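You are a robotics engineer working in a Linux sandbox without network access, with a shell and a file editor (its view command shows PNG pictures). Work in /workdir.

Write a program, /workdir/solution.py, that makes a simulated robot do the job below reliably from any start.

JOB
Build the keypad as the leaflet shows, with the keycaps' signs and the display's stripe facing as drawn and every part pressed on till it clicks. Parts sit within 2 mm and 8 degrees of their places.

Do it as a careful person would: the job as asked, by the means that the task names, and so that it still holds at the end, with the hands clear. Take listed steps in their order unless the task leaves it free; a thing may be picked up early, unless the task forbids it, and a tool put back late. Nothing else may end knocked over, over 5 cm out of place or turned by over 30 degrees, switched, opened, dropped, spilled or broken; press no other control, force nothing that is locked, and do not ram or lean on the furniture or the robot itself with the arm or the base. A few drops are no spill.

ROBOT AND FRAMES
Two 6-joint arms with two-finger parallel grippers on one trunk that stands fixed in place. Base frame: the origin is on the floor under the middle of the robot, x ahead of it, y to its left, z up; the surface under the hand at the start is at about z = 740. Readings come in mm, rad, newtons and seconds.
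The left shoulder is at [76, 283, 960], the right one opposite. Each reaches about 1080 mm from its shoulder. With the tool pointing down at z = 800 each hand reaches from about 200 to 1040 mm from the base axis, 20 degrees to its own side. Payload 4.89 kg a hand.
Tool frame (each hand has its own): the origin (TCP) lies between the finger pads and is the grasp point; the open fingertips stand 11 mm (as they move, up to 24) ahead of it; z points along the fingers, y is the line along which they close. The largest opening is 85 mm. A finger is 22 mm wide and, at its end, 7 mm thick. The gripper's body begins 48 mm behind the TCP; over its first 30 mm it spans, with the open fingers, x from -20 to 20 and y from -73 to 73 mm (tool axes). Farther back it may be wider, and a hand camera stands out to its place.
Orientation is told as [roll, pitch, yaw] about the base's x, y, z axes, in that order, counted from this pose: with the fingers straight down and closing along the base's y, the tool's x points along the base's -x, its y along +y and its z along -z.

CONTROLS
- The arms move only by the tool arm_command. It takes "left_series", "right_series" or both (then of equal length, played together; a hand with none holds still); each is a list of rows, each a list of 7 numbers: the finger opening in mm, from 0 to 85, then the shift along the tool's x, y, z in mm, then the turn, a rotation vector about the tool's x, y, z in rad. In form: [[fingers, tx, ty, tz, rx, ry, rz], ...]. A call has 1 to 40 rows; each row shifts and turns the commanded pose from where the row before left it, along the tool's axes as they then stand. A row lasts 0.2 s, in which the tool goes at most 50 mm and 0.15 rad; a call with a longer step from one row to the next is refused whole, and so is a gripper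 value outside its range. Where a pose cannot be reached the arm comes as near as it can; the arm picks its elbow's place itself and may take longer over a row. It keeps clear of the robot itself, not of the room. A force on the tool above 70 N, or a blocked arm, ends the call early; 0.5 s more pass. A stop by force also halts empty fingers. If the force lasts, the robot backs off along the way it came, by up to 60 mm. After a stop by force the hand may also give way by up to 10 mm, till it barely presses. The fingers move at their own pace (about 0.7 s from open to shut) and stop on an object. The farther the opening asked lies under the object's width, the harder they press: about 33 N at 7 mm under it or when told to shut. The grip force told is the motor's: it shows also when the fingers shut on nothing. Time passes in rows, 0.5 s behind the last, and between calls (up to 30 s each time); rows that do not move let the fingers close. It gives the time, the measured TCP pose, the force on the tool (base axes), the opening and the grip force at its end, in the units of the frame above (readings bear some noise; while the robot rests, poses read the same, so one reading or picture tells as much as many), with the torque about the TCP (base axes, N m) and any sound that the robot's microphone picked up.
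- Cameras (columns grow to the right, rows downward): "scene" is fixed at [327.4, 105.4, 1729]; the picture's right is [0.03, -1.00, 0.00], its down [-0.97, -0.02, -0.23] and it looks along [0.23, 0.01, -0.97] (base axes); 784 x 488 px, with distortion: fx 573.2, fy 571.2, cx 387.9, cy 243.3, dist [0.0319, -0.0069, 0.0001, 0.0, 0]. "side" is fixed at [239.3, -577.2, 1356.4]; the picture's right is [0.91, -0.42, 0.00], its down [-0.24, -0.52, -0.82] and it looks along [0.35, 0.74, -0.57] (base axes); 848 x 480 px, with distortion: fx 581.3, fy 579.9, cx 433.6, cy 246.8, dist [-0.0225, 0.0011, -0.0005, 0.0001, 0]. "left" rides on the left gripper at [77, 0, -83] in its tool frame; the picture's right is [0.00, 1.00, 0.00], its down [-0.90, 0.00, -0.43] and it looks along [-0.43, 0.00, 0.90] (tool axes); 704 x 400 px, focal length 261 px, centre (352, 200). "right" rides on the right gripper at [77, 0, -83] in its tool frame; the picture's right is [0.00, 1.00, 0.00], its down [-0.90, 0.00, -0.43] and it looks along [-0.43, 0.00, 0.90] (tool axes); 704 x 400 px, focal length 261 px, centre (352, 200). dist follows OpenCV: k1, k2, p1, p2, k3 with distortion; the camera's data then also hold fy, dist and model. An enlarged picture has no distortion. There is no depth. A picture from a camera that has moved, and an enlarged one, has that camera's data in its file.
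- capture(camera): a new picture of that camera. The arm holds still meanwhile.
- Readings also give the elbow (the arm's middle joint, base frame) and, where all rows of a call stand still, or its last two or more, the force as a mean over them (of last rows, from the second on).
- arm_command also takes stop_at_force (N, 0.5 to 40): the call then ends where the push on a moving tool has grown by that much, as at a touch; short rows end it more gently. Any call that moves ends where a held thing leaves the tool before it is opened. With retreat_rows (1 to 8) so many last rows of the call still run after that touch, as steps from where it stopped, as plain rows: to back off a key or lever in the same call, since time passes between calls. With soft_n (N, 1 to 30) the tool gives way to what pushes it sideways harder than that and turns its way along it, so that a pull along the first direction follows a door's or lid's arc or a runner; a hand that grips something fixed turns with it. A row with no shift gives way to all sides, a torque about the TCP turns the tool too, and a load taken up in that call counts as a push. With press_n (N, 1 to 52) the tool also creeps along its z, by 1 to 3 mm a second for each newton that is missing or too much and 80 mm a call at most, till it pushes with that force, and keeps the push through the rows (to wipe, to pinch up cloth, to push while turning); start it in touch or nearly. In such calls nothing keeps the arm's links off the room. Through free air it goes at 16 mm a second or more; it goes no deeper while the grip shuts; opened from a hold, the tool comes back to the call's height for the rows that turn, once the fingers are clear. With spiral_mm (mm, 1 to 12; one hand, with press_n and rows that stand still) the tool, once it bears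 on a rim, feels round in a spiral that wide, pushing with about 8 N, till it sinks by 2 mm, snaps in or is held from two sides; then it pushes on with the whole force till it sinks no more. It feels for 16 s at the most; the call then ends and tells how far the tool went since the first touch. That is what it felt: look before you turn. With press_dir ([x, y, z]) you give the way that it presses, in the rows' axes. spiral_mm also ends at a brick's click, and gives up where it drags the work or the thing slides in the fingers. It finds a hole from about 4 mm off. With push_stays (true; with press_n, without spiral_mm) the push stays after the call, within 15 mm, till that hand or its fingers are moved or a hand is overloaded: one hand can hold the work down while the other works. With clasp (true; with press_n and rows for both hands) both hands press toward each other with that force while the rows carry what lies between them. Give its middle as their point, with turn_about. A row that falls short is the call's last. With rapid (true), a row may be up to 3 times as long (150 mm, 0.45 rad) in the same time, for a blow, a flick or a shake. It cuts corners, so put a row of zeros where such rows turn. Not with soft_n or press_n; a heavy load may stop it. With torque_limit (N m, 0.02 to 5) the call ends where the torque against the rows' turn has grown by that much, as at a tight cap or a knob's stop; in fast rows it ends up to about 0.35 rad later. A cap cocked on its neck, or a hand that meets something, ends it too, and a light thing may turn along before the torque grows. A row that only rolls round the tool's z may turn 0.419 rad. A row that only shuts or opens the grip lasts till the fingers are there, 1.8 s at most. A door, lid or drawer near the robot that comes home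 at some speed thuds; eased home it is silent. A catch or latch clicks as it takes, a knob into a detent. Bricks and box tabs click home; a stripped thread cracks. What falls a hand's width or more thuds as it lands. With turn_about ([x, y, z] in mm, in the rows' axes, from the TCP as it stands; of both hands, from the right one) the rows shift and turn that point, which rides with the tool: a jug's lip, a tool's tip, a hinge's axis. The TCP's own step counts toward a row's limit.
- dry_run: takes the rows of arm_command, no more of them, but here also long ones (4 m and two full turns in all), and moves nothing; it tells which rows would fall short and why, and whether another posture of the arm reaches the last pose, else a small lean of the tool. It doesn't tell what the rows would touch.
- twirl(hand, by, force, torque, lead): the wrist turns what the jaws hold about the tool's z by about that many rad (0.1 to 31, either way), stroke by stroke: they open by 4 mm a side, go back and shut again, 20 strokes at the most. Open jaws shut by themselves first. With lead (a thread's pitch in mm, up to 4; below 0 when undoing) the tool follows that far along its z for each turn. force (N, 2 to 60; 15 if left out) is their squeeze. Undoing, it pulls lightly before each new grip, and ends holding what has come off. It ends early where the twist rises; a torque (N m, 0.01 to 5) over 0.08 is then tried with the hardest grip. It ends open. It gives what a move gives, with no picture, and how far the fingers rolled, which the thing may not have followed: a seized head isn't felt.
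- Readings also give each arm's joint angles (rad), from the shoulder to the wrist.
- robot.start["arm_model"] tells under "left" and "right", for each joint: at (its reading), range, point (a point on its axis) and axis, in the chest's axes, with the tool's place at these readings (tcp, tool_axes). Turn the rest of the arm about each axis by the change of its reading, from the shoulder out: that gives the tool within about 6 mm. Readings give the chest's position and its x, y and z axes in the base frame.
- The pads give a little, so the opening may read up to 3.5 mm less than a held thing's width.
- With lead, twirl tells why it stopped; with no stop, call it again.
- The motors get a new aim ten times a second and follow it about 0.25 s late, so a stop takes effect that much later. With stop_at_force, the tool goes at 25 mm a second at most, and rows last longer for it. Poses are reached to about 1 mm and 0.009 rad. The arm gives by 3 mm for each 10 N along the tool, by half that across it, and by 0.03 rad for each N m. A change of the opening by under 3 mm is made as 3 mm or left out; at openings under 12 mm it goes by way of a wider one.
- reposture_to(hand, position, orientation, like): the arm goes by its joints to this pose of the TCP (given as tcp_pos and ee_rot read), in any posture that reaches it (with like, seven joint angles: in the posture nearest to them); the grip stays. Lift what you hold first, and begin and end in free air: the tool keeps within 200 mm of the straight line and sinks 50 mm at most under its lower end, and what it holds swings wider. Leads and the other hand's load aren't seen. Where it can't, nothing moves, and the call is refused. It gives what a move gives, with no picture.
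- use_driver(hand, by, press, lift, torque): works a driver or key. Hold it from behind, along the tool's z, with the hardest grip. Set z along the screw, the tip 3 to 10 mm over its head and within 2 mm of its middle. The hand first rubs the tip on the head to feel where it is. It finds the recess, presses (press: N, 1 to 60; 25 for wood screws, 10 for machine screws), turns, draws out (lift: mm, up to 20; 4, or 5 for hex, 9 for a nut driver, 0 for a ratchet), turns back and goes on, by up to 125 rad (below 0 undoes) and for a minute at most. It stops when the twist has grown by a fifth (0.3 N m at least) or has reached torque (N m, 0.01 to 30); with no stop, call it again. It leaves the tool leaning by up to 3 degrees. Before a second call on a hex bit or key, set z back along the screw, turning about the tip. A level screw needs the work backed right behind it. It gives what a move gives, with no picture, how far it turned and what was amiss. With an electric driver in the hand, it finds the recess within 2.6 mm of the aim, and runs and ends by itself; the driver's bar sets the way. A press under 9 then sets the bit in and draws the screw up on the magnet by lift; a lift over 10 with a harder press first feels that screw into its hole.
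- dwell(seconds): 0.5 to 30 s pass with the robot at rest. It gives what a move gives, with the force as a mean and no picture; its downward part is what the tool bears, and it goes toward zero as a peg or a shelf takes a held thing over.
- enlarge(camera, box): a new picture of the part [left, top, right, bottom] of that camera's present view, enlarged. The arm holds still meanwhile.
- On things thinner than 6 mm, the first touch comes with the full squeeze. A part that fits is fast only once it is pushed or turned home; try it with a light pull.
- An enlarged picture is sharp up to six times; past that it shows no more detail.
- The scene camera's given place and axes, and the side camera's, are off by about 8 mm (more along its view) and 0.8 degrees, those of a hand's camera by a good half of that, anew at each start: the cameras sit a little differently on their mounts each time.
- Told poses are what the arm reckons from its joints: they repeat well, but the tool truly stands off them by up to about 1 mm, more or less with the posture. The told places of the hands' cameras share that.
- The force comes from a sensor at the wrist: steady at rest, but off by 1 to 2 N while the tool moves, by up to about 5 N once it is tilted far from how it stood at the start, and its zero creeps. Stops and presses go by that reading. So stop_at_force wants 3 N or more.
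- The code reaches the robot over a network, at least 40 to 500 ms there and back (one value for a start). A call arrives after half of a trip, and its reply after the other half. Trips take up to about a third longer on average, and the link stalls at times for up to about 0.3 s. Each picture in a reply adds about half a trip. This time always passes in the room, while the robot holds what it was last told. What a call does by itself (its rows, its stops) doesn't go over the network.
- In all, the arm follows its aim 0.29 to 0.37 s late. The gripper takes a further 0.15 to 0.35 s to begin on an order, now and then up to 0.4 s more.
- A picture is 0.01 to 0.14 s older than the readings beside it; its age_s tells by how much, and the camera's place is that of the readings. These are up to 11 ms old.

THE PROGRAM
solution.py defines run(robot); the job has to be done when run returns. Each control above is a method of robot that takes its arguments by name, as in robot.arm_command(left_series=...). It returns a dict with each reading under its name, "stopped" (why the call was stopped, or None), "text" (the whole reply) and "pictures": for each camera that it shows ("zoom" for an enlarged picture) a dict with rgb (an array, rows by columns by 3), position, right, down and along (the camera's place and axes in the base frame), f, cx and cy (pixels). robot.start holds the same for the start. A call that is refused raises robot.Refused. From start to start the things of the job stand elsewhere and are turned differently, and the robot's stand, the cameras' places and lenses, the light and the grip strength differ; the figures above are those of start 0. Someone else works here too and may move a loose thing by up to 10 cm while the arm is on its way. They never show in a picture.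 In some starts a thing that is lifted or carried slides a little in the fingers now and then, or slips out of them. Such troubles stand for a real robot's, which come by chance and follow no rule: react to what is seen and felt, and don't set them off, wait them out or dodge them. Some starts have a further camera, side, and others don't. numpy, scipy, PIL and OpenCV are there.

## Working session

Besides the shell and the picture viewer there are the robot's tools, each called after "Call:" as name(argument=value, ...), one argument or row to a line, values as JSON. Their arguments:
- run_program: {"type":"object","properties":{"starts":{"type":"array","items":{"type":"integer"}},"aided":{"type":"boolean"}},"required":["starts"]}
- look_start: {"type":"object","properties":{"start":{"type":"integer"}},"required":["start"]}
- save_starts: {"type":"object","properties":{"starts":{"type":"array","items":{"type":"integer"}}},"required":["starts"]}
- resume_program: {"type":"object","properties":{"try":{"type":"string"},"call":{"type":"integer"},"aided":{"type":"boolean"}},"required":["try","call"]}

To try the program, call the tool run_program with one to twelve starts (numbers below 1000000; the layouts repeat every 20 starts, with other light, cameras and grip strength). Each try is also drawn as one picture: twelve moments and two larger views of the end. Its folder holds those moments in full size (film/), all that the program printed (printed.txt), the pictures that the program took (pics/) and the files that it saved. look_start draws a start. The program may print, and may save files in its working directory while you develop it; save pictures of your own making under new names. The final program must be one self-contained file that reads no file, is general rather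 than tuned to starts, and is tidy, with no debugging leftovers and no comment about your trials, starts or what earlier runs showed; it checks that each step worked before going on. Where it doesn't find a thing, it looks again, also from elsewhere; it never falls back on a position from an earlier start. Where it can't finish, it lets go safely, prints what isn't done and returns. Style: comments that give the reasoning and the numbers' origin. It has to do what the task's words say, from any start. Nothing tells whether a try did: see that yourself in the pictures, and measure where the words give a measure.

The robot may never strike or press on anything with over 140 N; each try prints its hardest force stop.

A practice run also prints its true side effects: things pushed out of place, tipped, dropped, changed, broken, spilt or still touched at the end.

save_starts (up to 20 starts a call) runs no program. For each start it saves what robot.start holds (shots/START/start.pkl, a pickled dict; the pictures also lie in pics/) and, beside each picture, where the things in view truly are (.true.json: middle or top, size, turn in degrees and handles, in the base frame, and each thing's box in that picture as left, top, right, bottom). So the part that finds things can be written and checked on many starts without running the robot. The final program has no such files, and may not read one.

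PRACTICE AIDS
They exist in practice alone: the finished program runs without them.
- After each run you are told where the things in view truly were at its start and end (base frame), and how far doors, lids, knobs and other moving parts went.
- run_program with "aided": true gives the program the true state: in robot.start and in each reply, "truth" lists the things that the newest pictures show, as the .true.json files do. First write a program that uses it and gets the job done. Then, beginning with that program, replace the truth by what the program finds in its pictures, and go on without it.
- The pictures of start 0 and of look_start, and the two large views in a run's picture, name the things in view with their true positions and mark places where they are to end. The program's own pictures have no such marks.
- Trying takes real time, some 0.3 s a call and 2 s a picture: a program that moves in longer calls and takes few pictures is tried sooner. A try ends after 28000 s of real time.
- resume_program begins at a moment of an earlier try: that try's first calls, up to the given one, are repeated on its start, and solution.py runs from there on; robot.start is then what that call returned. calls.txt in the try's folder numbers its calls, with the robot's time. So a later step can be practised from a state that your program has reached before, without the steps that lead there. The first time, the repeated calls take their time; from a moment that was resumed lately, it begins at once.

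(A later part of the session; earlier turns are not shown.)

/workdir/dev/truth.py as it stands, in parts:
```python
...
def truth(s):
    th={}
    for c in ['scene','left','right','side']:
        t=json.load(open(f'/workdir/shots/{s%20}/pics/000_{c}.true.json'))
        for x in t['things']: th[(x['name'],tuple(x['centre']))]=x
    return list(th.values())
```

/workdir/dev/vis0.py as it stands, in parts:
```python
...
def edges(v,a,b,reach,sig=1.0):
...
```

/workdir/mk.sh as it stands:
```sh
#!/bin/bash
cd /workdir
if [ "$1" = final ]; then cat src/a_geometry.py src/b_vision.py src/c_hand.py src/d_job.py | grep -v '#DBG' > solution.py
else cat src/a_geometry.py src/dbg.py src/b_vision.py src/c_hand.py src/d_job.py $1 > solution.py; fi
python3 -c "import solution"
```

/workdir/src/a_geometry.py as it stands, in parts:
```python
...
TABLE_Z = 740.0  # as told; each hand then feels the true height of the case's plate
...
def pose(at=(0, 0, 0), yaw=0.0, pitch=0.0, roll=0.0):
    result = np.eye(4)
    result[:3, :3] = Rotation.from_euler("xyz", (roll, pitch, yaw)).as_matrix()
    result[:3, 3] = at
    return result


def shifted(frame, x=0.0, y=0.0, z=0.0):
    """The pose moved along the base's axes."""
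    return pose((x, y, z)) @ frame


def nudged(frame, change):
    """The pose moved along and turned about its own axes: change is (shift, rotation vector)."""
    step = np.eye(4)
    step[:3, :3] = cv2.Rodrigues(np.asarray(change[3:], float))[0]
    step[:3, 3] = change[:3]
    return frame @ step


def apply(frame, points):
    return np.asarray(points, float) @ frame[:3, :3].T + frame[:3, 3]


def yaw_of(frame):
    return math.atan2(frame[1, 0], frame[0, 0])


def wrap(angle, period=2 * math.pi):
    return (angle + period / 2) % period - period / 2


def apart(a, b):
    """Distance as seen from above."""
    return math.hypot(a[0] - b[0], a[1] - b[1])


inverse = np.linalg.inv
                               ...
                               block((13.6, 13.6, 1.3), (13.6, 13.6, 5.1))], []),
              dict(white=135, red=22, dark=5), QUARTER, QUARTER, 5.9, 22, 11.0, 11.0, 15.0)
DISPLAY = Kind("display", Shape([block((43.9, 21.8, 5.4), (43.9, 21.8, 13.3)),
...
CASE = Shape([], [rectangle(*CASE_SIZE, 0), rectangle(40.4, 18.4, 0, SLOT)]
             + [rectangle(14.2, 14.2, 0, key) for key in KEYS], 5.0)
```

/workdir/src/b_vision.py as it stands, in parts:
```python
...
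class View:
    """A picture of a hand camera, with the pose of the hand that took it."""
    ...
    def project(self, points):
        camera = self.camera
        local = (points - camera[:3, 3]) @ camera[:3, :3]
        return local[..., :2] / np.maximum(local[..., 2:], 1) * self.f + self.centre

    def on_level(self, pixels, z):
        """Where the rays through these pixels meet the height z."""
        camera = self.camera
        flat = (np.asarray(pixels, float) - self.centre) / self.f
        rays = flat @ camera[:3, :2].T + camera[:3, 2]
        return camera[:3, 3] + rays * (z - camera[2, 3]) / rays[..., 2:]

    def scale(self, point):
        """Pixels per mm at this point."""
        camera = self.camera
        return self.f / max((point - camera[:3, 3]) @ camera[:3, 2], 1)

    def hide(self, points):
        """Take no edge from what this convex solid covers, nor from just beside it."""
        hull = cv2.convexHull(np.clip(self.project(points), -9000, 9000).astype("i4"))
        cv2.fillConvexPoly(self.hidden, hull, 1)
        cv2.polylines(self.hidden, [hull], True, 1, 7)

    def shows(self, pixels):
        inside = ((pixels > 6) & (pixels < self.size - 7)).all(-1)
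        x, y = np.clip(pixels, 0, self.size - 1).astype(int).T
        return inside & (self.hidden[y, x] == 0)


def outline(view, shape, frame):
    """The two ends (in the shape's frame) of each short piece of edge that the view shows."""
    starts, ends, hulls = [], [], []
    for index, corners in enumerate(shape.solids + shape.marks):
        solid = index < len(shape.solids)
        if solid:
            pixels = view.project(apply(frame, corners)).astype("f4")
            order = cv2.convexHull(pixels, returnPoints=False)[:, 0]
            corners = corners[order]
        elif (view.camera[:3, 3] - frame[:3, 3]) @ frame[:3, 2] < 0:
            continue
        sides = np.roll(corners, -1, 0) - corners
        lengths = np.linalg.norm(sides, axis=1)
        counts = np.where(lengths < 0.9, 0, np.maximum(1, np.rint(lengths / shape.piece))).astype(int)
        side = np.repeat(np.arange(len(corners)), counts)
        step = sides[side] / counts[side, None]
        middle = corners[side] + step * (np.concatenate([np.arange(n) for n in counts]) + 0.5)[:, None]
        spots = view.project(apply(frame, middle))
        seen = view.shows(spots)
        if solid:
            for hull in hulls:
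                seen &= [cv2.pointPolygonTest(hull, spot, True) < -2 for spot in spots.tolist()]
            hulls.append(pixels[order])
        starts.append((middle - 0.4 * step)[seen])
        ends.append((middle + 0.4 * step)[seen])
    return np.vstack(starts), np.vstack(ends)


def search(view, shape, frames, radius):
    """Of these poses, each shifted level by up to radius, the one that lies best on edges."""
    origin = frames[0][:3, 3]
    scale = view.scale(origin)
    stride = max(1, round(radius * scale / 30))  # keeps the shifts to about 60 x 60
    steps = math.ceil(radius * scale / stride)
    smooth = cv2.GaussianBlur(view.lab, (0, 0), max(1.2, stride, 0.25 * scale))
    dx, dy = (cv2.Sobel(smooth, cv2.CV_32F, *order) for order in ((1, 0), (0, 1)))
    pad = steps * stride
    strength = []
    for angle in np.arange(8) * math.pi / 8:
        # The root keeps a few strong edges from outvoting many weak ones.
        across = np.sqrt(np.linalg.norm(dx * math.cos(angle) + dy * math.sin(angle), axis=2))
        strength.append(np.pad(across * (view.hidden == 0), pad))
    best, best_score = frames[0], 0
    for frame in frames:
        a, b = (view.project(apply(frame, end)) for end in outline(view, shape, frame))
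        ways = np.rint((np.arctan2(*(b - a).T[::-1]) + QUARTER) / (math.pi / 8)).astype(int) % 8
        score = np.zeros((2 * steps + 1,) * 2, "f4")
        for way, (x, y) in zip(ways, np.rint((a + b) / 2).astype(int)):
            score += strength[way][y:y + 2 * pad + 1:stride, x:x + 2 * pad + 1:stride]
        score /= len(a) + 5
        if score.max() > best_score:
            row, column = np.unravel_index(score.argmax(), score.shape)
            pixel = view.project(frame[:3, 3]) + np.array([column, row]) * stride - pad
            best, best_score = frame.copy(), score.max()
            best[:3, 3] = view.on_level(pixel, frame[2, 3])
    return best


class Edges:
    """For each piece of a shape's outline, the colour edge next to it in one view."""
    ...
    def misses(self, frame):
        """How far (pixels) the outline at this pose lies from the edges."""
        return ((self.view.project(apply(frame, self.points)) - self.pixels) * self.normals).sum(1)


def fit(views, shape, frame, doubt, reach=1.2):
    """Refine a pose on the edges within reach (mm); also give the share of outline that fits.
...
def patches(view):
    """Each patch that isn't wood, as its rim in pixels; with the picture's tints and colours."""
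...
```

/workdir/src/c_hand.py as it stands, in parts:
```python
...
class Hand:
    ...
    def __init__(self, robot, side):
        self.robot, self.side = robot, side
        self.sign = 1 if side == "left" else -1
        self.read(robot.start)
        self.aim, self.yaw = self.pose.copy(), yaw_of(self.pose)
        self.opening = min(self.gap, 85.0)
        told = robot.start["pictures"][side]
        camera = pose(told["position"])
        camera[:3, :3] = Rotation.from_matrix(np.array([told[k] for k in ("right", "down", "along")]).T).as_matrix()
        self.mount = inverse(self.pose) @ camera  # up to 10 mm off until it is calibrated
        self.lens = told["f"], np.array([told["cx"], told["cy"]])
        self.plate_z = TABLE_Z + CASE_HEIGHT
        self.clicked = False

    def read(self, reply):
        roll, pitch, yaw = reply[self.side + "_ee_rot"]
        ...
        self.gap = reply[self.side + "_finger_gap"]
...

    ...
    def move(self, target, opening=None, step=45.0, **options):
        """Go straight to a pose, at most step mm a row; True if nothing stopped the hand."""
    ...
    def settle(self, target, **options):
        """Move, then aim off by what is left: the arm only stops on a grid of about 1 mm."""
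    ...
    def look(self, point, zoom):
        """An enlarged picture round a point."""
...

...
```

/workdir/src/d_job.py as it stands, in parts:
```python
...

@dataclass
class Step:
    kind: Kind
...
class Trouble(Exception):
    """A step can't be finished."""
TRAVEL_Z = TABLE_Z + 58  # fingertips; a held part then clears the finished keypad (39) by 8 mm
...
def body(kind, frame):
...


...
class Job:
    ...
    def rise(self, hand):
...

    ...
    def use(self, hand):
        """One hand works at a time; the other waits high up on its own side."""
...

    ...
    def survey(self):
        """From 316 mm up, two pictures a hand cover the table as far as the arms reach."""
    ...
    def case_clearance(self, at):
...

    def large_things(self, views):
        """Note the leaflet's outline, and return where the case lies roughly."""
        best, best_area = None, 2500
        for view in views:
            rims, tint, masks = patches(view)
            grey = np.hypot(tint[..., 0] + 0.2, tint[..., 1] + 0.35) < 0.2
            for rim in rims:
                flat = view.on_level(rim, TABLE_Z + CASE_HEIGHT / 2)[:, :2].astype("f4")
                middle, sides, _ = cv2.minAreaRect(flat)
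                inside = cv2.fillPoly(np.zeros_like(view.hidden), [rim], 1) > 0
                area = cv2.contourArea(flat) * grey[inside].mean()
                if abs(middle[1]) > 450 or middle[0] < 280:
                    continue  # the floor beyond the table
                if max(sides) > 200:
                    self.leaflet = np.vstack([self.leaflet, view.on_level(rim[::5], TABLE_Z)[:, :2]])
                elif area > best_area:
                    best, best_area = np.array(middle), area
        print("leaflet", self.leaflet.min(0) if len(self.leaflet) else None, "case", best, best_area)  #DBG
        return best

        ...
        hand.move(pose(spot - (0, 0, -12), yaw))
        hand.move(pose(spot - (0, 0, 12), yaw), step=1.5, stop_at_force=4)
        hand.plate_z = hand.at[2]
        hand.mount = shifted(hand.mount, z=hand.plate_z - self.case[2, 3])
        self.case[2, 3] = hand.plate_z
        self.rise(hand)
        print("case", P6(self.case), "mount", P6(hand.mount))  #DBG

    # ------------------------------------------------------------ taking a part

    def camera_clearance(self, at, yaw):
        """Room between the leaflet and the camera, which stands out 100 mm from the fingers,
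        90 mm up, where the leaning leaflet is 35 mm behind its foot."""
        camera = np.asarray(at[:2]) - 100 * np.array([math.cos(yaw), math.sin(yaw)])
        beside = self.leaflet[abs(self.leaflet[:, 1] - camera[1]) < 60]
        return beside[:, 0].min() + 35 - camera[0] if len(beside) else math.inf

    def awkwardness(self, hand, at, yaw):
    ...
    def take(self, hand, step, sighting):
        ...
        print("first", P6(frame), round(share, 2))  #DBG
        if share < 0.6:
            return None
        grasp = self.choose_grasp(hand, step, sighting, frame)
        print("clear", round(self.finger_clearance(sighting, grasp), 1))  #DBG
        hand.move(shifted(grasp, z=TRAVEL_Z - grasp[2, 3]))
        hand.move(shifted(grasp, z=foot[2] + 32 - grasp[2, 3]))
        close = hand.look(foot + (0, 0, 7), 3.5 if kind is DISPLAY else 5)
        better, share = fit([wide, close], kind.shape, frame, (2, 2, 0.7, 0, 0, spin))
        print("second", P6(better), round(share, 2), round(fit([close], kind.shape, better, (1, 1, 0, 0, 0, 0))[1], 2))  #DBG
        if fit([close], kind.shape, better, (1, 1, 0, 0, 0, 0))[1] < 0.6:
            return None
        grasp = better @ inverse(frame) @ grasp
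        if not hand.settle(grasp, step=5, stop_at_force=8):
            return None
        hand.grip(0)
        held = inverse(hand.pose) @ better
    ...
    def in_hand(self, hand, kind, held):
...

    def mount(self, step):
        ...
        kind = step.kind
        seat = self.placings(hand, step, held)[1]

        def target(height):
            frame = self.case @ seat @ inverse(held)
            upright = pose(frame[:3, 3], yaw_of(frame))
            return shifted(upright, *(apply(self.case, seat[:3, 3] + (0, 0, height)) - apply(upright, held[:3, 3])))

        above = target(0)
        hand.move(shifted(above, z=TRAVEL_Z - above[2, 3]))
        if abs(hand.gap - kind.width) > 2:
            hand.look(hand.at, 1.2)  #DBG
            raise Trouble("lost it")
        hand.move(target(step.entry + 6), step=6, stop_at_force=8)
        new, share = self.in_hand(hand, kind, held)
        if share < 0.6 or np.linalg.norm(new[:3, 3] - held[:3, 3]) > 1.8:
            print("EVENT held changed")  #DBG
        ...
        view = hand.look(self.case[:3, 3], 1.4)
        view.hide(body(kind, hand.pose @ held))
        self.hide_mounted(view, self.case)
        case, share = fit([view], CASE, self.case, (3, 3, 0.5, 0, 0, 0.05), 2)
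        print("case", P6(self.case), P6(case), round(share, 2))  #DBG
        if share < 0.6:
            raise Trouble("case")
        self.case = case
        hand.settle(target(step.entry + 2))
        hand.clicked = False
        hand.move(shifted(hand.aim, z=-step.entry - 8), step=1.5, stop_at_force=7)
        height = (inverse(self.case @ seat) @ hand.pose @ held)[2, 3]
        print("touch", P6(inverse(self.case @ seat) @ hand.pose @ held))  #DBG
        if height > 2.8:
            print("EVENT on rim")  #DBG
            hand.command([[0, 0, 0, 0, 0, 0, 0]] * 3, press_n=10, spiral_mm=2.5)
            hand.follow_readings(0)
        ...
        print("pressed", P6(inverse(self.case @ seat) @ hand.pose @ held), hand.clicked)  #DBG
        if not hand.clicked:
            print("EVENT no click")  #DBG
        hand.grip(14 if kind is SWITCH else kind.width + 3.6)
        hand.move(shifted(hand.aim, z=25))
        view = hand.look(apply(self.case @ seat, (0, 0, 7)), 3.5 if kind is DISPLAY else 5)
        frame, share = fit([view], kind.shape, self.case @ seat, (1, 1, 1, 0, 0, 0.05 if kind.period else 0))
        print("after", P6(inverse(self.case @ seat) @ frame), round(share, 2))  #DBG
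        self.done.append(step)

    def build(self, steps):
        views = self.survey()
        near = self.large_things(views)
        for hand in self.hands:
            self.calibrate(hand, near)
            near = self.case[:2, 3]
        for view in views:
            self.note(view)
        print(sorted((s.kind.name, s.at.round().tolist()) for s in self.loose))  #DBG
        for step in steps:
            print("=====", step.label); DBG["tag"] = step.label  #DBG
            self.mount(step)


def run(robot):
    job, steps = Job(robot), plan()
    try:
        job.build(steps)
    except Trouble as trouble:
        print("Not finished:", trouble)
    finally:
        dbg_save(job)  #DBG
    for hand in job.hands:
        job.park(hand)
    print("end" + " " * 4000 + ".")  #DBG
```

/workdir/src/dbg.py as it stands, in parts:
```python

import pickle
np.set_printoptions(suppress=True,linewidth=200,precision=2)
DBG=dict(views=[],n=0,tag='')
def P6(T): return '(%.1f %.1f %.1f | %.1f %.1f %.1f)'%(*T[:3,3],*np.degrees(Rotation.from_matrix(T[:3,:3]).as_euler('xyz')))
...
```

```bash
cd /workdir; cut -c1-170 runs/010_start1/printed.txt | head -75; echo; cut -c1-170 runs/010_start0/printed.txt | sed -n 9,70p
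```

```text
   #1 l 5 (679.6 230.2 1055.9 | 0.1 0.2 0.0) gap 85.3 F [-0.1  0.6 -0.6]   
   #2 view 0
   #3 r 2 (679.8 -230.2 1056.5 | 0.0 0.0 0.0) gap 85.3 F [ 0.   0.1 -0.2]   
   #4 view 1
   #5 l 6 (420.3 230.1 1056.0 | 0.0 -0.1 0.0) gap 85.3 F [0.  0.4 0. ]   
   #6 view 2
   #7 r 6 (420.1 -230.2 1055.9 | 0.0 -0.2 0.0) gap 85.3 F [ 1.  -0.5  0.3]   
   #8 view 3
leaflet [754.88 -90.04] case [827.49  96.47] 22495.25870355727
   #9 r 4 (430.2 -399.8 1000.6 | 0.2 0.0 0.0) gap 85.3 F [ 0.6 -0.1  0. ]   
   #10 l 11 (862.2 97.1 891.0 | 0.1 0.1 0.1) gap 85.3 F [-2.2  0.2  1.6]   
   #11 view 4
cal view (840.5 96.1 771.1 | -0.4 1.8 -86.3) 0.29
   #12 l 8 (870.1 93.4 869.0 | 5.1 -1.6 -55.9) gap 84.2 F [-4.2 -3.4  2.2]  stopped in row 8 (left hand): the force on the tool passed its limit at 85 N (the readings are
   #13 view 5
cal view (837.1 79.1 792.3 | -6.3 1.7 -89.3) 0.27
   #14 l 8 (835.6 48.7 811.2 | -0.0 0.6 0.1) gap 85.3 F [-0.1  0.3  0.8]   
   #15 view 6
cal view (849.9 70.4 795.5 | -6.3 2.0 -89.3) 0.32
   #16 l 8 (844.7 77.9 836.1 | -1.4 -1.2 57.8) gap 82.8 F [-56.3 -21.9   3.6]   
   #17 view 7
cal view (863.2 60.3 795.0 | -6.3 -0.4 -89.9) 0.18
cal [ -7.51  16.34  30.48   0.04   0.19  -0.52 -43.4   -7.95   0.56] 2.5753503646702987
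   #18 l 16 (848.0 102.4 834.1 | 0.5 2.3 1.2) gap 0.0 F [-10.    1.9   5.4]  stopped in row 10 (left hand): the force on the tool passed its limit at 75 N (the readings a
   #19 l 8 (847.8 107.1 833.4 | 0.2 1.9 -24.3) gap 0.0 F [-10.5   1.3   6. ]  stopped in row 6 (left hand): the force on the tool passed its limit at 85 N (the readings a
   #20 l 40 (847.7 107.0 833.7 | 0.2 1.9 -24.3) gap 0.0 F [-4.9  0.4  0.7] {'stop_at_force': 4} stopped in row 2 (left hand): the force on the tool changed by as much as 
case (855.1 103.6 833.7 | 0.0 0.0 -57.8) mount (-48.9 -6.2 160.5 | 157.2 2.1 121.6)
   #21 l 12 (435.0 405.2 995.3 | -0.1 -0.4 -0.7) gap 0.0 F [ 0.3  0.2 -0.3]   
   #22 r 16 (833.3 41.3 903.0 | 0.0 -0.2 0.0) gap 85.3 F [ 0.6 -0.4 -0.5]   
   #23 view 8
cal view (853.5 133.8 777.5 | 0.5 -3.4 -90.6) 0.29
   #24 r 8 (834.7 45.8 898.6 | 0.5 -0.4 -3.9) gap 85.3 F [ 0.2 -0.5 -0.1]   
   #25 view 9
cal view (853.7 135.5 778.8 | 0.3 -3.8 -90.7) 0.34
   #26 r 3 (835.4 51.1 887.8 | 0.3 -0.8 -3.4) gap 85.3 F [ 0.7 -0.3 -0.1]   
   #27 view 10
cal view (852.2 135.4 784.0 | -0.3 -2.8 -90.5) 0.34
   #28 r 9 (835.7 56.9 885.4 | 0.9 -1.0 0.3) gap 85.3 F [ 0.2 -0.1 -0.3]   
   #29 view 11
cal view (854.1 136.0 773.7 | -0.1 -2.6 -90.5) 0.3
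cal [-14.74  18.96  32.52   0.02   0.03   0.06   7.64  28.37  -0.04] 0.4824572703366623
   #30 r 11 (836.7 58.6 880.0 | 0.8 -1.2 4.3) gap 0.0 F [ 0.2 -0.1  0.2]   
   #31 r 11 (838.2 60.3 875.0 | 0.6 -1.5 7.9) gap 0.0 F [ 0.5  0.  -0.1]   
   #32 r 40 (839.5 63.1 868.4 | 0.7 -1.7 11.7) gap 0.0 F [ 0.2 -0.3  0.2] {'stop_at_force': 4}  
case (882.4 128.1 868.4 | 0.0 0.0 -92.7) mount (-45.8 -14.1 193.5 | 156.1 -3.1 87.9)
[('blue keycap', [403.0, -11.0]), ('display', [496.0, 300.0]), ('green keycap', [644.0, 62.0]), ('green keycap', [708.0, 110.0]), ('knob', [503.0, -113.0]), ('knob', [902
===== switch 1
   #33 r 3 (725.8 32.0 808.8 | -0.1 -0.6 -0.4) gap 22.0 F [ 0.3  0.3 -0.2]   
   #34 view 12
wide [('purple keycap', array([730.11, 130.93]))]
first (727.2 31.9 848.4 | 0.0 0.0 11.5) 0.0
EVENT take failed
   #35 r 4 (723.8 33.0 970.2 | -0.0 -0.1 -0.3) gap 85.3 F [ 0.3  0.2 -0.1]   
   #36 view 13
   #37 r 5 (644.5 7.9 808.1 | -0.1 -0.2 -0.3) gap 22.3 F [0.3 0.1 0.4]   
   #38 view 14
wide [('switch', array([ 701.71, -120.76])), ('switch', array([688.63,   3.03]))]
first (649.2 5.9 848.4 | 0.0 0.0 3.5) 0.12
EVENT take failed
   #39 r 4 (643.2 8.0 969.7 | -0.1 -0.3 -0.3) gap 85.3 F [ 0.1 -0.1 -0.4]   
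   #40 view 15
   #41 r 5 (701.7 -121.2 808.6 | 0.1 0.0 -0.3) gap 22.3 F [ 0.6 -0.3  0.1]   
   #42 view 16
wide [('red keycap', array([ 696.86, -135.85])), ('white keycap', array([683.94, -56.04]))]
EVENT take failed
   #43 r 4 (700.9 -120.6 970.7 | -0.3 -0.3 -0.3) gap 85.3 F [-0.3  0.3 -0.2]   
   #44 view 17
   #45 r 4 (673.4 -56.1 808.7 | -0.4 -0.1 -0.4) gap 22.0 F [ 0.9 -0.3  0.3]   
   #46 view 18
wide [('red keycap', array([ 705.71, -166.71])), ('switch', array([ 694., -102.])), ('white keycap', array([677.42,  36.  ]))]
first (678.7 -56.3 848.4 | 0.0 0.0 34.4) 0.0
EVENT take failed
   #47 r 4 (673.2 -56.2 970.1 | -0.2 -0.4 -0.4) gap 85.3 F [ 0.1 -0.1 -0.4]   
   #48 view 19
   #49 r 5 (663.1 30.8 808.1 | -0.5 -0.1 -0.4) gap 22.3 F [0.4 0.2 0.3]   

leaflet [ 760.24 -134.58] case [521.46  -7.14] 15200.188626491696
   #9 r 4 (430.0 -399.7 999.6 | 0.3 0.0 0.0) gap 85.0 F [0.  0.  0.2]   
   #10 l 8 (557.2 -7.2 890.0 | 0.0 0.0 0.0) gap 85.0 F [-0.3  0.5  0. ]   
   #11 view 4
cal view (518.2 -12.1 758.5 | -0.0 0.3 179.3) 0.99
   #12 l 8 (552.6 -23.0 835.0 | -0.1 0.3 -63.2) gap 85.0 F [-0.2  1.  -0.2]   
   #13 view 5
cal view (517.5 -13.9 758.9 | 0.2 -0.1 179.2) 1.0
   #14 l 8 (518.3 -44.0 810.2 | 0.1 0.0 0.2) gap 85.0 F [0.6 0.4 0.1]   
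   #15 view 6
cal view (499.0 -22.7 758.9 | 0.3 0.4 177.1) 0.43
   #16 l 8 (511.4 0.1 835.7 | -0.3 0.0 63.2) gap 85.0 F [-0.1  0.1 -0.9]   
   #17 view 7
cal view (497.8 -21.2 759.0 | 0.2 0.3 177.1) 0.38
cal [ -8.91  35.83   9.07   0.17  -0.01   0.02 -12.24  -0.08   0.02] 1.9478995743430187
   #18 l 9 (509.9 -32.8 789.9 | 0.1 0.1 -2.0) gap 0.0 F [-0.2  0.9 -0.3]   
   #19 l 1 (510.1 -32.5 772.4 | 0.1 0.1 -1.9) gap 0.0 F [0.1 0.  0. ]   
   #20 l 16 (510.3 -32.8 759.9 | 0.1 0.1 -1.9) gap 0.0 F [0.3 0.  0.9] {'stop_at_force': 4} stopped in row 11 (left hand): the force on the tool changed by as much as was
   #21 l 1 (510.1 -32.1 797.9 | 0.0 0.0 -1.9) gap 0.0 F [-0.6  0.2 -1.1]   
case (510.1 -21.8 759.9 | 0.0 0.0 178.2) mount (-41.7 -10.1 114.2 | 164.3 0.1 88.8)
   #22 l 11 (428.6 400.9 998.5 | -0.2 0.0 -0.2) gap 0.0 F [ 0.1  0.1 -0.8]   
   #23 r 10 (544.9 -21.6 889.6 | -0.1 0.0 0.0) gap 85.0 F [-0.4 -0.6  0.3]   
   #24 view 8
cal view (490.2 -0.8 756.7 | -2.4 7.6 -94.4) 0.22
   #25 r 8 (523.5 -11.9 834.5 | 0.1 -0.2 -63.1) gap 85.0 F [-0.2  0.5  0.4]   
   #26 view 9
cal view (490.4 0.6 758.5 | -5.7 5.8 -95.0) 0.25
   #27 r 8 (490.8 -29.5 809.8 | 0.1 -0.1 0.0) gap 85.0 F [-0.1  0.9  0.4]   
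   #28 view 10
cal view (490.4 -1.5 766.4 | -5.4 3.2 -92.6) 0.29
   #29 r 8 (502.5 20.7 835.1 | -0.1 0.1 63.0) gap 85.0 F [-0.4  0.   0.5]   
   #30 view 11
cal view (493.3 -3.7 761.0 | -7.6 4.0 -94.1) 0.25
cal [ 1.   -4.6   2.96 -0.03  0.   -0.01 -3.68 -0.68  0.01] 0.9955098078217067
   #31 r 3 (503.4 -0.8 789.5 | -0.1 0.1 86.7) gap 0.0 F [-0.1  0.3  0.7]   
   #32 r 1 (503.3 -0.8 771.6 | -0.1 0.1 86.7) gap 0.0 F [-0.5  0.6  0.8]   
   #33 r 16 (503.4 -0.6 759.8 | -0.1 0.1 86.7) gap 0.0 F [0.1 0.1 0.8] {'stop_at_force': 4} stopped in row 11 (right hand): the force on the tool changed by as much as wa
   #34 r 1 (503.3 -1.2 797.6 | -0.1 0.1 86.7) gap 0.0 F [-0.5  0.2  0.5]   
case (492.9 -0.0 759.8 | 0.0 0.0 -93.5) mount (-80.1 0.2 101.2 | 153.0 -0.1 90.3)
[('black keycap', [644.0, 9.0]), ('blue keycap', [677.0, -114.0]), ('display', [529.0, 183.0]), ('green keycap', [575.0, -211.0]), ('knob', [392.0, -119.0]), ('knob', [51
===== switch 1
   #35 r 11 (725.7 -46.4 807.8 | 0.0 0.4 0.0) gap 22.0 F [0.2 0.5 0.5]   
   #36 view 12
wide [('yellow keycap', array([ 771.65, -151.32])), ('switch', array([733.37,  51.56])), ('switch', array([719.5 , -48.51])), ('red keycap', array([ 722.13, -108.38]))]
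first (719.8 -48.3 739.8 | 0.0 0.0 8.1) 0.64
clear 23.4
   #37 r 2 (720.4 -49.2 797.9 | 0.0 0.3 7.9) gap 22.0 F [0.  0.3 0.4]   
   #38 r 1 (719.8 -48.8 771.3 | 0.0 0.3 7.9) gap 22.0 F [-0.1  0.5  0.3]   
   #39 view 13
second (717.8 -48.3 743.2 | 0.0 0.0 6.4) 0.84 0.86
   #40 r 4 (718.1 -48.5 753.4 | -0.1 -0.1 6.4) gap 22.0 F [-0.5  0.5  0.3] {'stop_at_force': 8}  
   #41 r 1 (718.3 -48.6 754.6 | -0.1 -0.1 6.4) gap 22.0 F [-0.8  0.7  0.8]   
   #42 r 1 (718.3 -48.6 754.9 | -0.1 -0.1 6.4) gap 0.0 F [-0.4  0.7  1. ]   
   #43 r 1 (718.2 -48.6 754.4 | -0.1 -0.1 6.4) gap 22.0 F [0.1 0.2 0.7]   
EVENT take failed
   #44 r 1 (718.3 -48.7 798.2 | 0.0 -0.1 6.4) gap 22.0 F [-0.7  0.3  0.4]   
   #45 r 4 (725.9 -46.3 969.9 | 0.2 -0.1 0.0) gap 85.0 F [-0.3  0.   0. ]   
   #46 view 14
   #47 r 4 (723.9 -48.6 807.7 | 0.1 0.2 -0.0) gap 22.0 F [-0.3  0.2  0.5]   
   #48 view 15
wide [('yellow keycap', array([ 771.75, -151.14])), ('switch', array([733.5 ,  51.52])), ('switch', array([719.67, -47.57])), ('red keycap', array([ 722.19, -108.33]))]
first (720.1 -47.4 739.8 | 0.0 0.0 5.5) 0.61
```

```bash
cd /workdir; python3 - <<'E'
s=open('src/dbg.py').read()
s=s.replace("import pickle\n","""import pickle,builtins
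_LOG=open('log.txt','w',buffering=1) if __name__!='solution' else None
def print(*a,**k):
    builtins.print(*a,**k,file=_LOG)
    if str(a[0]).startswith(('EVENT','Not ','The keypad')): builtins.print(DBG['n'],DBG['tag'],*a)
""")
open('src/dbg.py','w').write(s)

s=open('src/a_geometry.py').read()
s=s.replace("@dataclass\nclass Kind","@dataclass(eq=False)\nclass Kind").replace("5.9, 22, 11.0, 11.0","5.9, 22, 11.4, 11.0")
open('src/a_geometry.py','w').write(s)

s=open('src/b_vision.py').read()
s=s.replace("@dataclass\nclass Sighting","@dataclass(eq=False)\nclass Sighting")
s=s.replace('''def outline(view, shape, frame):
    """The two ends (in the shape's frame) of each short piece of edge that the view shows."""''','''class Overhead(View):
    """A view redrawn as from straight above, 2 mm a pixel: true for all at the middle's height."""

    camera = None

    def __init__(self, view, middle, radius):
        self.camera, self.f = pose(middle + (0, 0, 1000), roll=math.pi), 500
        self.size = np.array([round(radius)] * 2)
        self.centre = self.size / 2
        pixels = view.project(self.on_level(np.indices(self.size)[::-1].transpose(1, 2, 0), middle[2]))
        smooth = cv2.GaussianBlur(view.lab, (0, 0), 0.7 * view.scale(middle))
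        self.lab = cv2.remap(smooth, pixels.astype("f4"), None, cv2.INTER_LINEAR, borderMode=cv2.BORDER_REPLICATE)
        self.hidden = (~view.shows(pixels.reshape(-1, 2))).reshape(self.size).astype("u1")


def outline(view, shape, frame, covered_too=False):
    """The two ends (in the shape's frame) of each short piece of edge that the view shows."""''')
s=s.replace('''    def shows(self, pixels):
        inside = ((pixels > 6) & (pixels < self.size - 7)).all(-1)
        x, y = np.clip(pixels, 0, self.size - 1).astype(int).T
        return inside & (self.hidden[y, x] == 0)
''','''    def contains(self, pixels):
        return ((pixels > 6) & (pixels < self.size - 7)).all(-1)

    def shows(self, pixels):
        x, y = np.clip(pixels, 0, self.size - 1).astype(int).T
        return self.contains(pixels) & (self.hidden[y, x] == 0)
''')
s=s.replace("        seen = view.shows(spots)\n","        seen = view.contains(spots) if covered_too else view.shows(spots)\n")
s=s.replace("for end in outline(view, shape, frame))","for end in outline(view, shape, frame, True))")
s=s.replace("round(radius * scale / 30))  # keeps the shifts to about 60 x 60","round(radius * scale / 45))  # keeps the shifts to about 90 x 90")
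open('src/b_vision.py','w').write(s)

s=open('src/d_job.py').read()
a=s.index("    def large_things"); b=s.index("    # ------------------------------------------------------------ taking a part")
s=s[:a]+'''    def measure_case(self, view, guess, doubt):
        """The case's pose if enough of its edges fit near the guess, else None."""
        covered = view.hidden.copy()
        for step in self.done:
            view.hide(body(step.kind, guess @ step.seat))
        frame, share = fit([view], CASE, guess, doubt, 2.5)
        pieces = len(outline(view, CASE, frame)[0])
        view.hidden = covered
        print("case", P6(guess), P6(frame), round(share, 2), pieces)  #DBG
        return frame if share > 0.7 and pieces > 25 else None

    def search_case(self, view, near, radius):
        """Look for the case within radius of a point."""
        # A built-up case is nearly the same after half a turn, but a push never turns it that far.
        yaws = np.arange(0, 360, 3) if self.case is None else math.degrees(yaw_of(self.case)) + np.arange(-75, 76, 3)
        middle = np.r_[near[:2], view.hand.plate_z]
        guess = search(Overhead(view, middle, radius + 110), CASE, [pose(middle, a) for a in np.radians(yaws)], radius)
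        if view.hand.calibrated:
            return self.measure_case(view, guess, (3, 3, 0.5, 0, 0, 0.05))
        guess = search(view, CASE, [nudged(guess, (0, 0, z, 0, 0, a)) for z in range(-12, 13, 4)
                                    for a in np.linspace(-0.04, 0.04, 5)], 12)
        return self.measure_case(view, guess, (5, 5, 10, 0.03, 0.03, 0.1))

    def find_case(self, views):
        """Try the large patches of the survey's views for the case. The rest is the leaflet."""
        large = []
        for view in views:
            for rim in patches(view)[0]:
                flat = view.on_level(rim, TABLE_Z)[:, :2]
                middle, sides, _ = cv2.minAreaRect(flat.astype("f4"))
                if max(sides) > 90 and min(sides) > 20 and abs(middle[1]) < 450 and middle[0] > 280:  # not the floor
                    large.append((view, flat, middle, sides))
        large.sort(key=lambda patch: abs(patch[3][0] * patch[3][1] - 20000))  # the case's area, sides included
        for view, _, middle, _ in large:
            frame = self.search_case(view, middle, 70)
            if frame is not None:
                self.case = pose(np.r_[frame[:2, 3], view.hand.plate_z], yaw_of(frame))
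                others = [flat[::5] for _, flat, middle, _ in large if self.case_clearance(middle) > 20]
                self.leaflet = np.vstack([self.leaflet] + others)
                print("leaflet", self.leaflet.min(0) if len(self.leaflet) else None)  #DBG
                return True
        return False

    def sight_case(self, hand, view):
        """The case's pose in a view taken over it, also if someone has pushed it meanwhile."""
        frame = self.measure_case(view, self.case, (3, 3, 0.5, 0, 0, 0.05)) if hand.calibrated else None
        if frame is None:
            frame = self.search_case(view, self.case[:2, 3], 110)
        return frame

    def refind_case(self, hand):
        """Look for the case from higher up, where 100 mm to any side is still in the picture."""
        self.rise(hand)
        for height in (170, 290):
            at = self.case[:3, 3]
            hand.move(pose((min(at[0] + 30, self.leaflet_foot(at[1]) - 40), at[1], at[2] + height)))
            frame = self.search_case(hand.look(at, 1.3), at, height - 30)
            if frame is not None:
                self.case = pose(np.r_[frame[:2, 3], hand.plate_z], yaw_of(frame))
                return
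        raise Trouble("the case is no longer to be found")

    # ------------------------------------------------------------ calibrating a hand's camera

    def fit_mount(self, hand):
        """Find the camera's place on the hand from four views of the case, all but its height."""
        sights = []
        for yaw, offset, zoom in ((0, (25, 0, 130), 1.7), (-1.1, (20, 25, 75), 1.5),
                                  (0, (0, -30, 50), 1.5), (1.1, (20, 0, 75), 1.5)):
            top = self.case[:3, 3]
            hand.move(pose(top, yaw) @ pose(offset), opening=85)
            view = hand.look(top, zoom)
            frame = self.sight_case(hand, view)
            if frame is None:
                self.refind_case(hand)
                return False
            self.case = pose(np.r_[frame[:2, 3], top[2]], yaw_of(frame))
            if apart(top, frame[:2, 3]) > 25:  # more than the camera's error: it has been pushed
                return False
            sights.append(Edges(view, CASE, frame, 2.0))
        told = hand.mount

        def errors(values):
            hand.mount = nudged(told, values[:6])
            return [edges.misses(nudged(self.case, (*values[6:8], 0, 0, 0, values[8]))) for edges in sights]

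        values = np.zeros(9)
        for loss in ("linear", "cauchy"):
            values = least_squares(lambda v: np.concatenate(errors(v)), values, x_scale="jac", loss=loss, f_scale=0.3).x
        print("cal", values, np.array([np.median(abs(e)) for e in errors(values)]))  #DBG
        if max(np.median(abs(misses)) for misses in errors(values)) > 0.7:  # pixels; 0.2 is usual
            hand.mount = told
            return False
        self.case = nudged(self.case, (*values[6:8], 0, 0, 0, values[8]))
        return True

    def feel_plate(self, hand):
        """Touch the bare strip between the keys and the slot, which fixes the camera's height."""
        spot = apply(self.case, (0, 10.5, 0))
        above = pose(spot + (0, 0, 30), wrap(yaw_of(self.case), math.pi))
        hand.move(above, opening=0)
        touched = not hand.move(shifted(above, z=-42), step=1.5, stop_at_force=4)
        felt = hand.at[2]
        hand.move(above)
        frame = self.measure_case(hand.look(self.case[:3, 3], 1.4), self.case, (3, 3, 0.5, 0, 0, 0.05))
        if not touched or frame is None or apart(frame[:2, 3], self.case[:2, 3]) > 2:
            self.refind_case(hand)  # the case has been pushed, so the touch may have been elsewhere
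            return False
        hand.mount = shifted(hand.mount, z=felt - hand.plate_z)
        hand.plate_z = self.case[2, 3] = felt
        print("plate", P6(self.case), "mount", P6(hand.mount))  #DBG
        return True

    def calibrate(self, hand):
        self.use(hand)
        self.case[2, 3] = hand.plate_z
        hand.calibrated = any(self.fit_mount(hand) for _ in range(4))
        if not (hand.calibrated and any(self.feel_plate(hand) for _ in range(3))):
            raise Trouble(f"the {hand.side} hand's camera couldn't be calibrated on the case")

'''+s[b:]
s=s.replace('''    def camera_clearance(self, at, yaw):''','''    def leaflet_foot(self, y):
        beside = self.leaflet[abs(self.leaflet[:, 1] - y) < 60]
        return beside[:, 0].min() if len(beside) else math.inf

    def camera_clearance(self, at, yaw):''')
s=s.replace('''        beside = self.leaflet[abs(self.leaflet[:, 1] - camera[1]) < 60]
        return beside[:, 0].min() + 35 - camera[0] if len(beside) else math.inf
''','''        return self.leaflet_foot(camera[1]) + 35 - camera[0]
''')
s=s.replace('''        views = self.survey()
        near = self.large_things(views)
        for hand in self.hands:
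            self.calibrate(hand, near)
            near = self.case[:2, 3]
''','''        views = self.survey()
        if not self.find_case(views):
            raise Trouble("the case wasn't found")
        for hand in self.hands:
            self.calibrate(hand)
''')
s=s.replace('''    print("end" + " " * 4000 + ".")  #DBG\n''','')
s=s.replace("(2, 2, 0.7, 0, 0, spin)","(2, 2, 0.2, 0, 0, spin)")
a=s.index("        above = target(0)"); b=s.index("        hand.settle(target(step.entry + 2))")
s=s[:a]+'''        for attempt in range(4):
            above = target(0)
            hand.move(shifted(above, z=TRAVEL_Z - above[2, 3]))
            if abs(hand.gap - kind.width) > 2:
                hand.look(hand.at, 1.2)  #DBG
                raise Trouble("lost it")
            hand.move(target(step.entry + 6), step=6, stop_at_force=8)
            new, share = self.in_hand(hand, kind, held)
            if share < 0.6 or np.linalg.norm(new[:3, 3] - held[:3, 3]) > 1.8:
                print("EVENT held changed", P6(held), P6(new), share)  #DBG
            if share >= 0.6:
                held = new
            view = hand.look(self.case[:3, 3], 1.4)
            view.hide(body(kind, hand.pose @ held))
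            case = self.measure_case(view, self.case, (3, 3, 0.5, 0, 0, 0.05))
            if case is not None:
                self.case = case
                break
            print("EVENT case moved")  #DBG
            self.refind_case(hand)
'''+s[b:]
s=s.replace('''        self.done.append(step)''','''        if share < 0.7 or np.linalg.norm((inverse(self.case @ seat) @ frame)[:3, 3]) > 1.5: print("EVENT after", P6(inverse(self.case @ seat) @ frame), share)  #DBG
        self.done.append(step)''')
open('src/d_job.py','w').write(s)
s=open('src/c_hand.py').read()
s=s.replace("        self.clicked = False\n","        self.calibrated = self.clicked = False\n")
open('src/c_hand.py','w').write(s)
E
./mk.sh
cat > dev/t10.py <<'E'
import sys,pickle,time; sys.path[:0]=['.','dev']
import solution as S, numpy as np
from truth import truth
class R: pass
for s in range(20,30):
    r=R(); r.start=pickle.load(open(f'shots/{s%20}/start.pkl','rb')); job=S.Job(r); views=[]
    for e in pickle.load(open(f'runs/006_start{s}/log.pkl','rb')):
        h=job.hands[e['side']=='right']; h.pose=S.pose(e['p']-[0,0,24.2]); views.append(S.View(e['pic'],h))
    t=time.time(); ok=job.find_case(views); print(s,ok,S.P6(job.case),truth(s)[0]['centre'],truth(s)[0]['yaw'],round(time.time()-t,1))
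E
python3 dev/t10.py
```

```text
case (520.7 -6.8 756.0 | 0.0 0.0 178.9) (519.9 -8.4 758.5 | -0.0 -0.2 178.8) 0.99 218
leaflet [ 761.08 -132.16]
20 True (519.9 -8.4 760.0 | 0.0 0.0 178.8) [516.0, -12.0, 756.0] 179.0 0.5
case (542.5 115.0 764.0 | 0.0 0.0 -88.9) (543.7 114.7 761.2 | 0.3 0.0 -88.4) 1.0 218
leaflet [758.75 -85.51]
21 True (543.7 114.7 760.0 | 0.0 0.0 -88.4) [543.0, 113.0, 756.0] -88.0 0.5
case (542.3 183.1 764.0 | 0.0 0.0 -73.9) (543.2 182.8 762.1 | -0.1 -0.4 -74.0) 1.0 218
leaflet [ 845.48 -173.31]
22 True (543.2 182.8 760.0 | 0.0 0.0 -74.0) [539.0, 189.0, 756.0] -74.0 0.5
case (597.4 -97.6 756.0 | 0.0 0.0 69.0) (599.1 -100.3 753.0 | -0.4 -0.3 69.5) 0.98 138
leaflet [ 813.6  -259.89]
23 True (599.1 -100.3 760.0 | 0.0 0.0 69.5) [596.0, -99.0, 756.0] 70.0 0.4
case (534.1 -2.8 756.0 | 0.0 0.0 -82.9) (533.6 -3.8 757.6 | 0.1 0.2 -83.1) 1.0 218
leaflet [ 706.42 -205.44]
24 True (533.6 -3.8 760.0 | 0.0 0.0 -83.1) [534.0, 0.0, 756.0] -83.0 0.4
case (545.2 1.4 760.0 | 0.0 0.0 -174.0) (544.5 -0.0 761.8 | -0.0 -0.3 -173.9) 0.99 218
leaflet [ 793.06 -241.94]
25 True (544.5 -0.0 760.0 | 0.0 0.0 -173.9) [551.0, 5.0, 756.0] -173.0 0.4
case (830.8 -76.8 772.0 | 0.0 0.0 66.0) (828.2 -73.5 776.3 | -0.6 2.3 65.6) 0.22 167
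case (532.1 -71.0 764.0 | 0.0 0.0 -64.1) (532.6 -70.2 762.4 | 0.9 0.3 -64.2) 1.0 218
leaflet [ 844.06 -335.84]
26 True (532.6 -70.2 760.0 | 0.0 0.0 -64.2) [531.0, -76.0, 756.0] -64.0 0.7
case (341.8 170.4 756.0 | 0.0 0.0 168.0) (341.6 170.6 756.4 | 0.2 0.3 167.5) 0.94 218
leaflet [ 737.28 -226.96]
27 True (341.6 170.6 760.0 | 0.0 0.0 167.5) [336.0, 172.0, 756.0] 168.0 0.5
case (710.6 -90.5 756.0 | 0.0 0.0 163.9) (710.5 -90.6 756.5 | -0.2 0.2 164.2) 0.96 218
leaflet [ 814.59 -208.62]
28 True (710.5 -90.6 760.0 | 0.0 0.0 164.2) [710.0, -92.0, 756.0] 164.0 0.5
case (462.4 44.0 760.0 | 0.0 0.0 -46.1) (462.0 43.2 761.1 | 0.1 0.2 -45.7) 1.0 205
leaflet [ 805.84 -207.21]
29 True (462.0 43.2 760.0 | 0.0 0.0 -45.7) [465.0, 39.0, 756.0] -46.0 0.5
```

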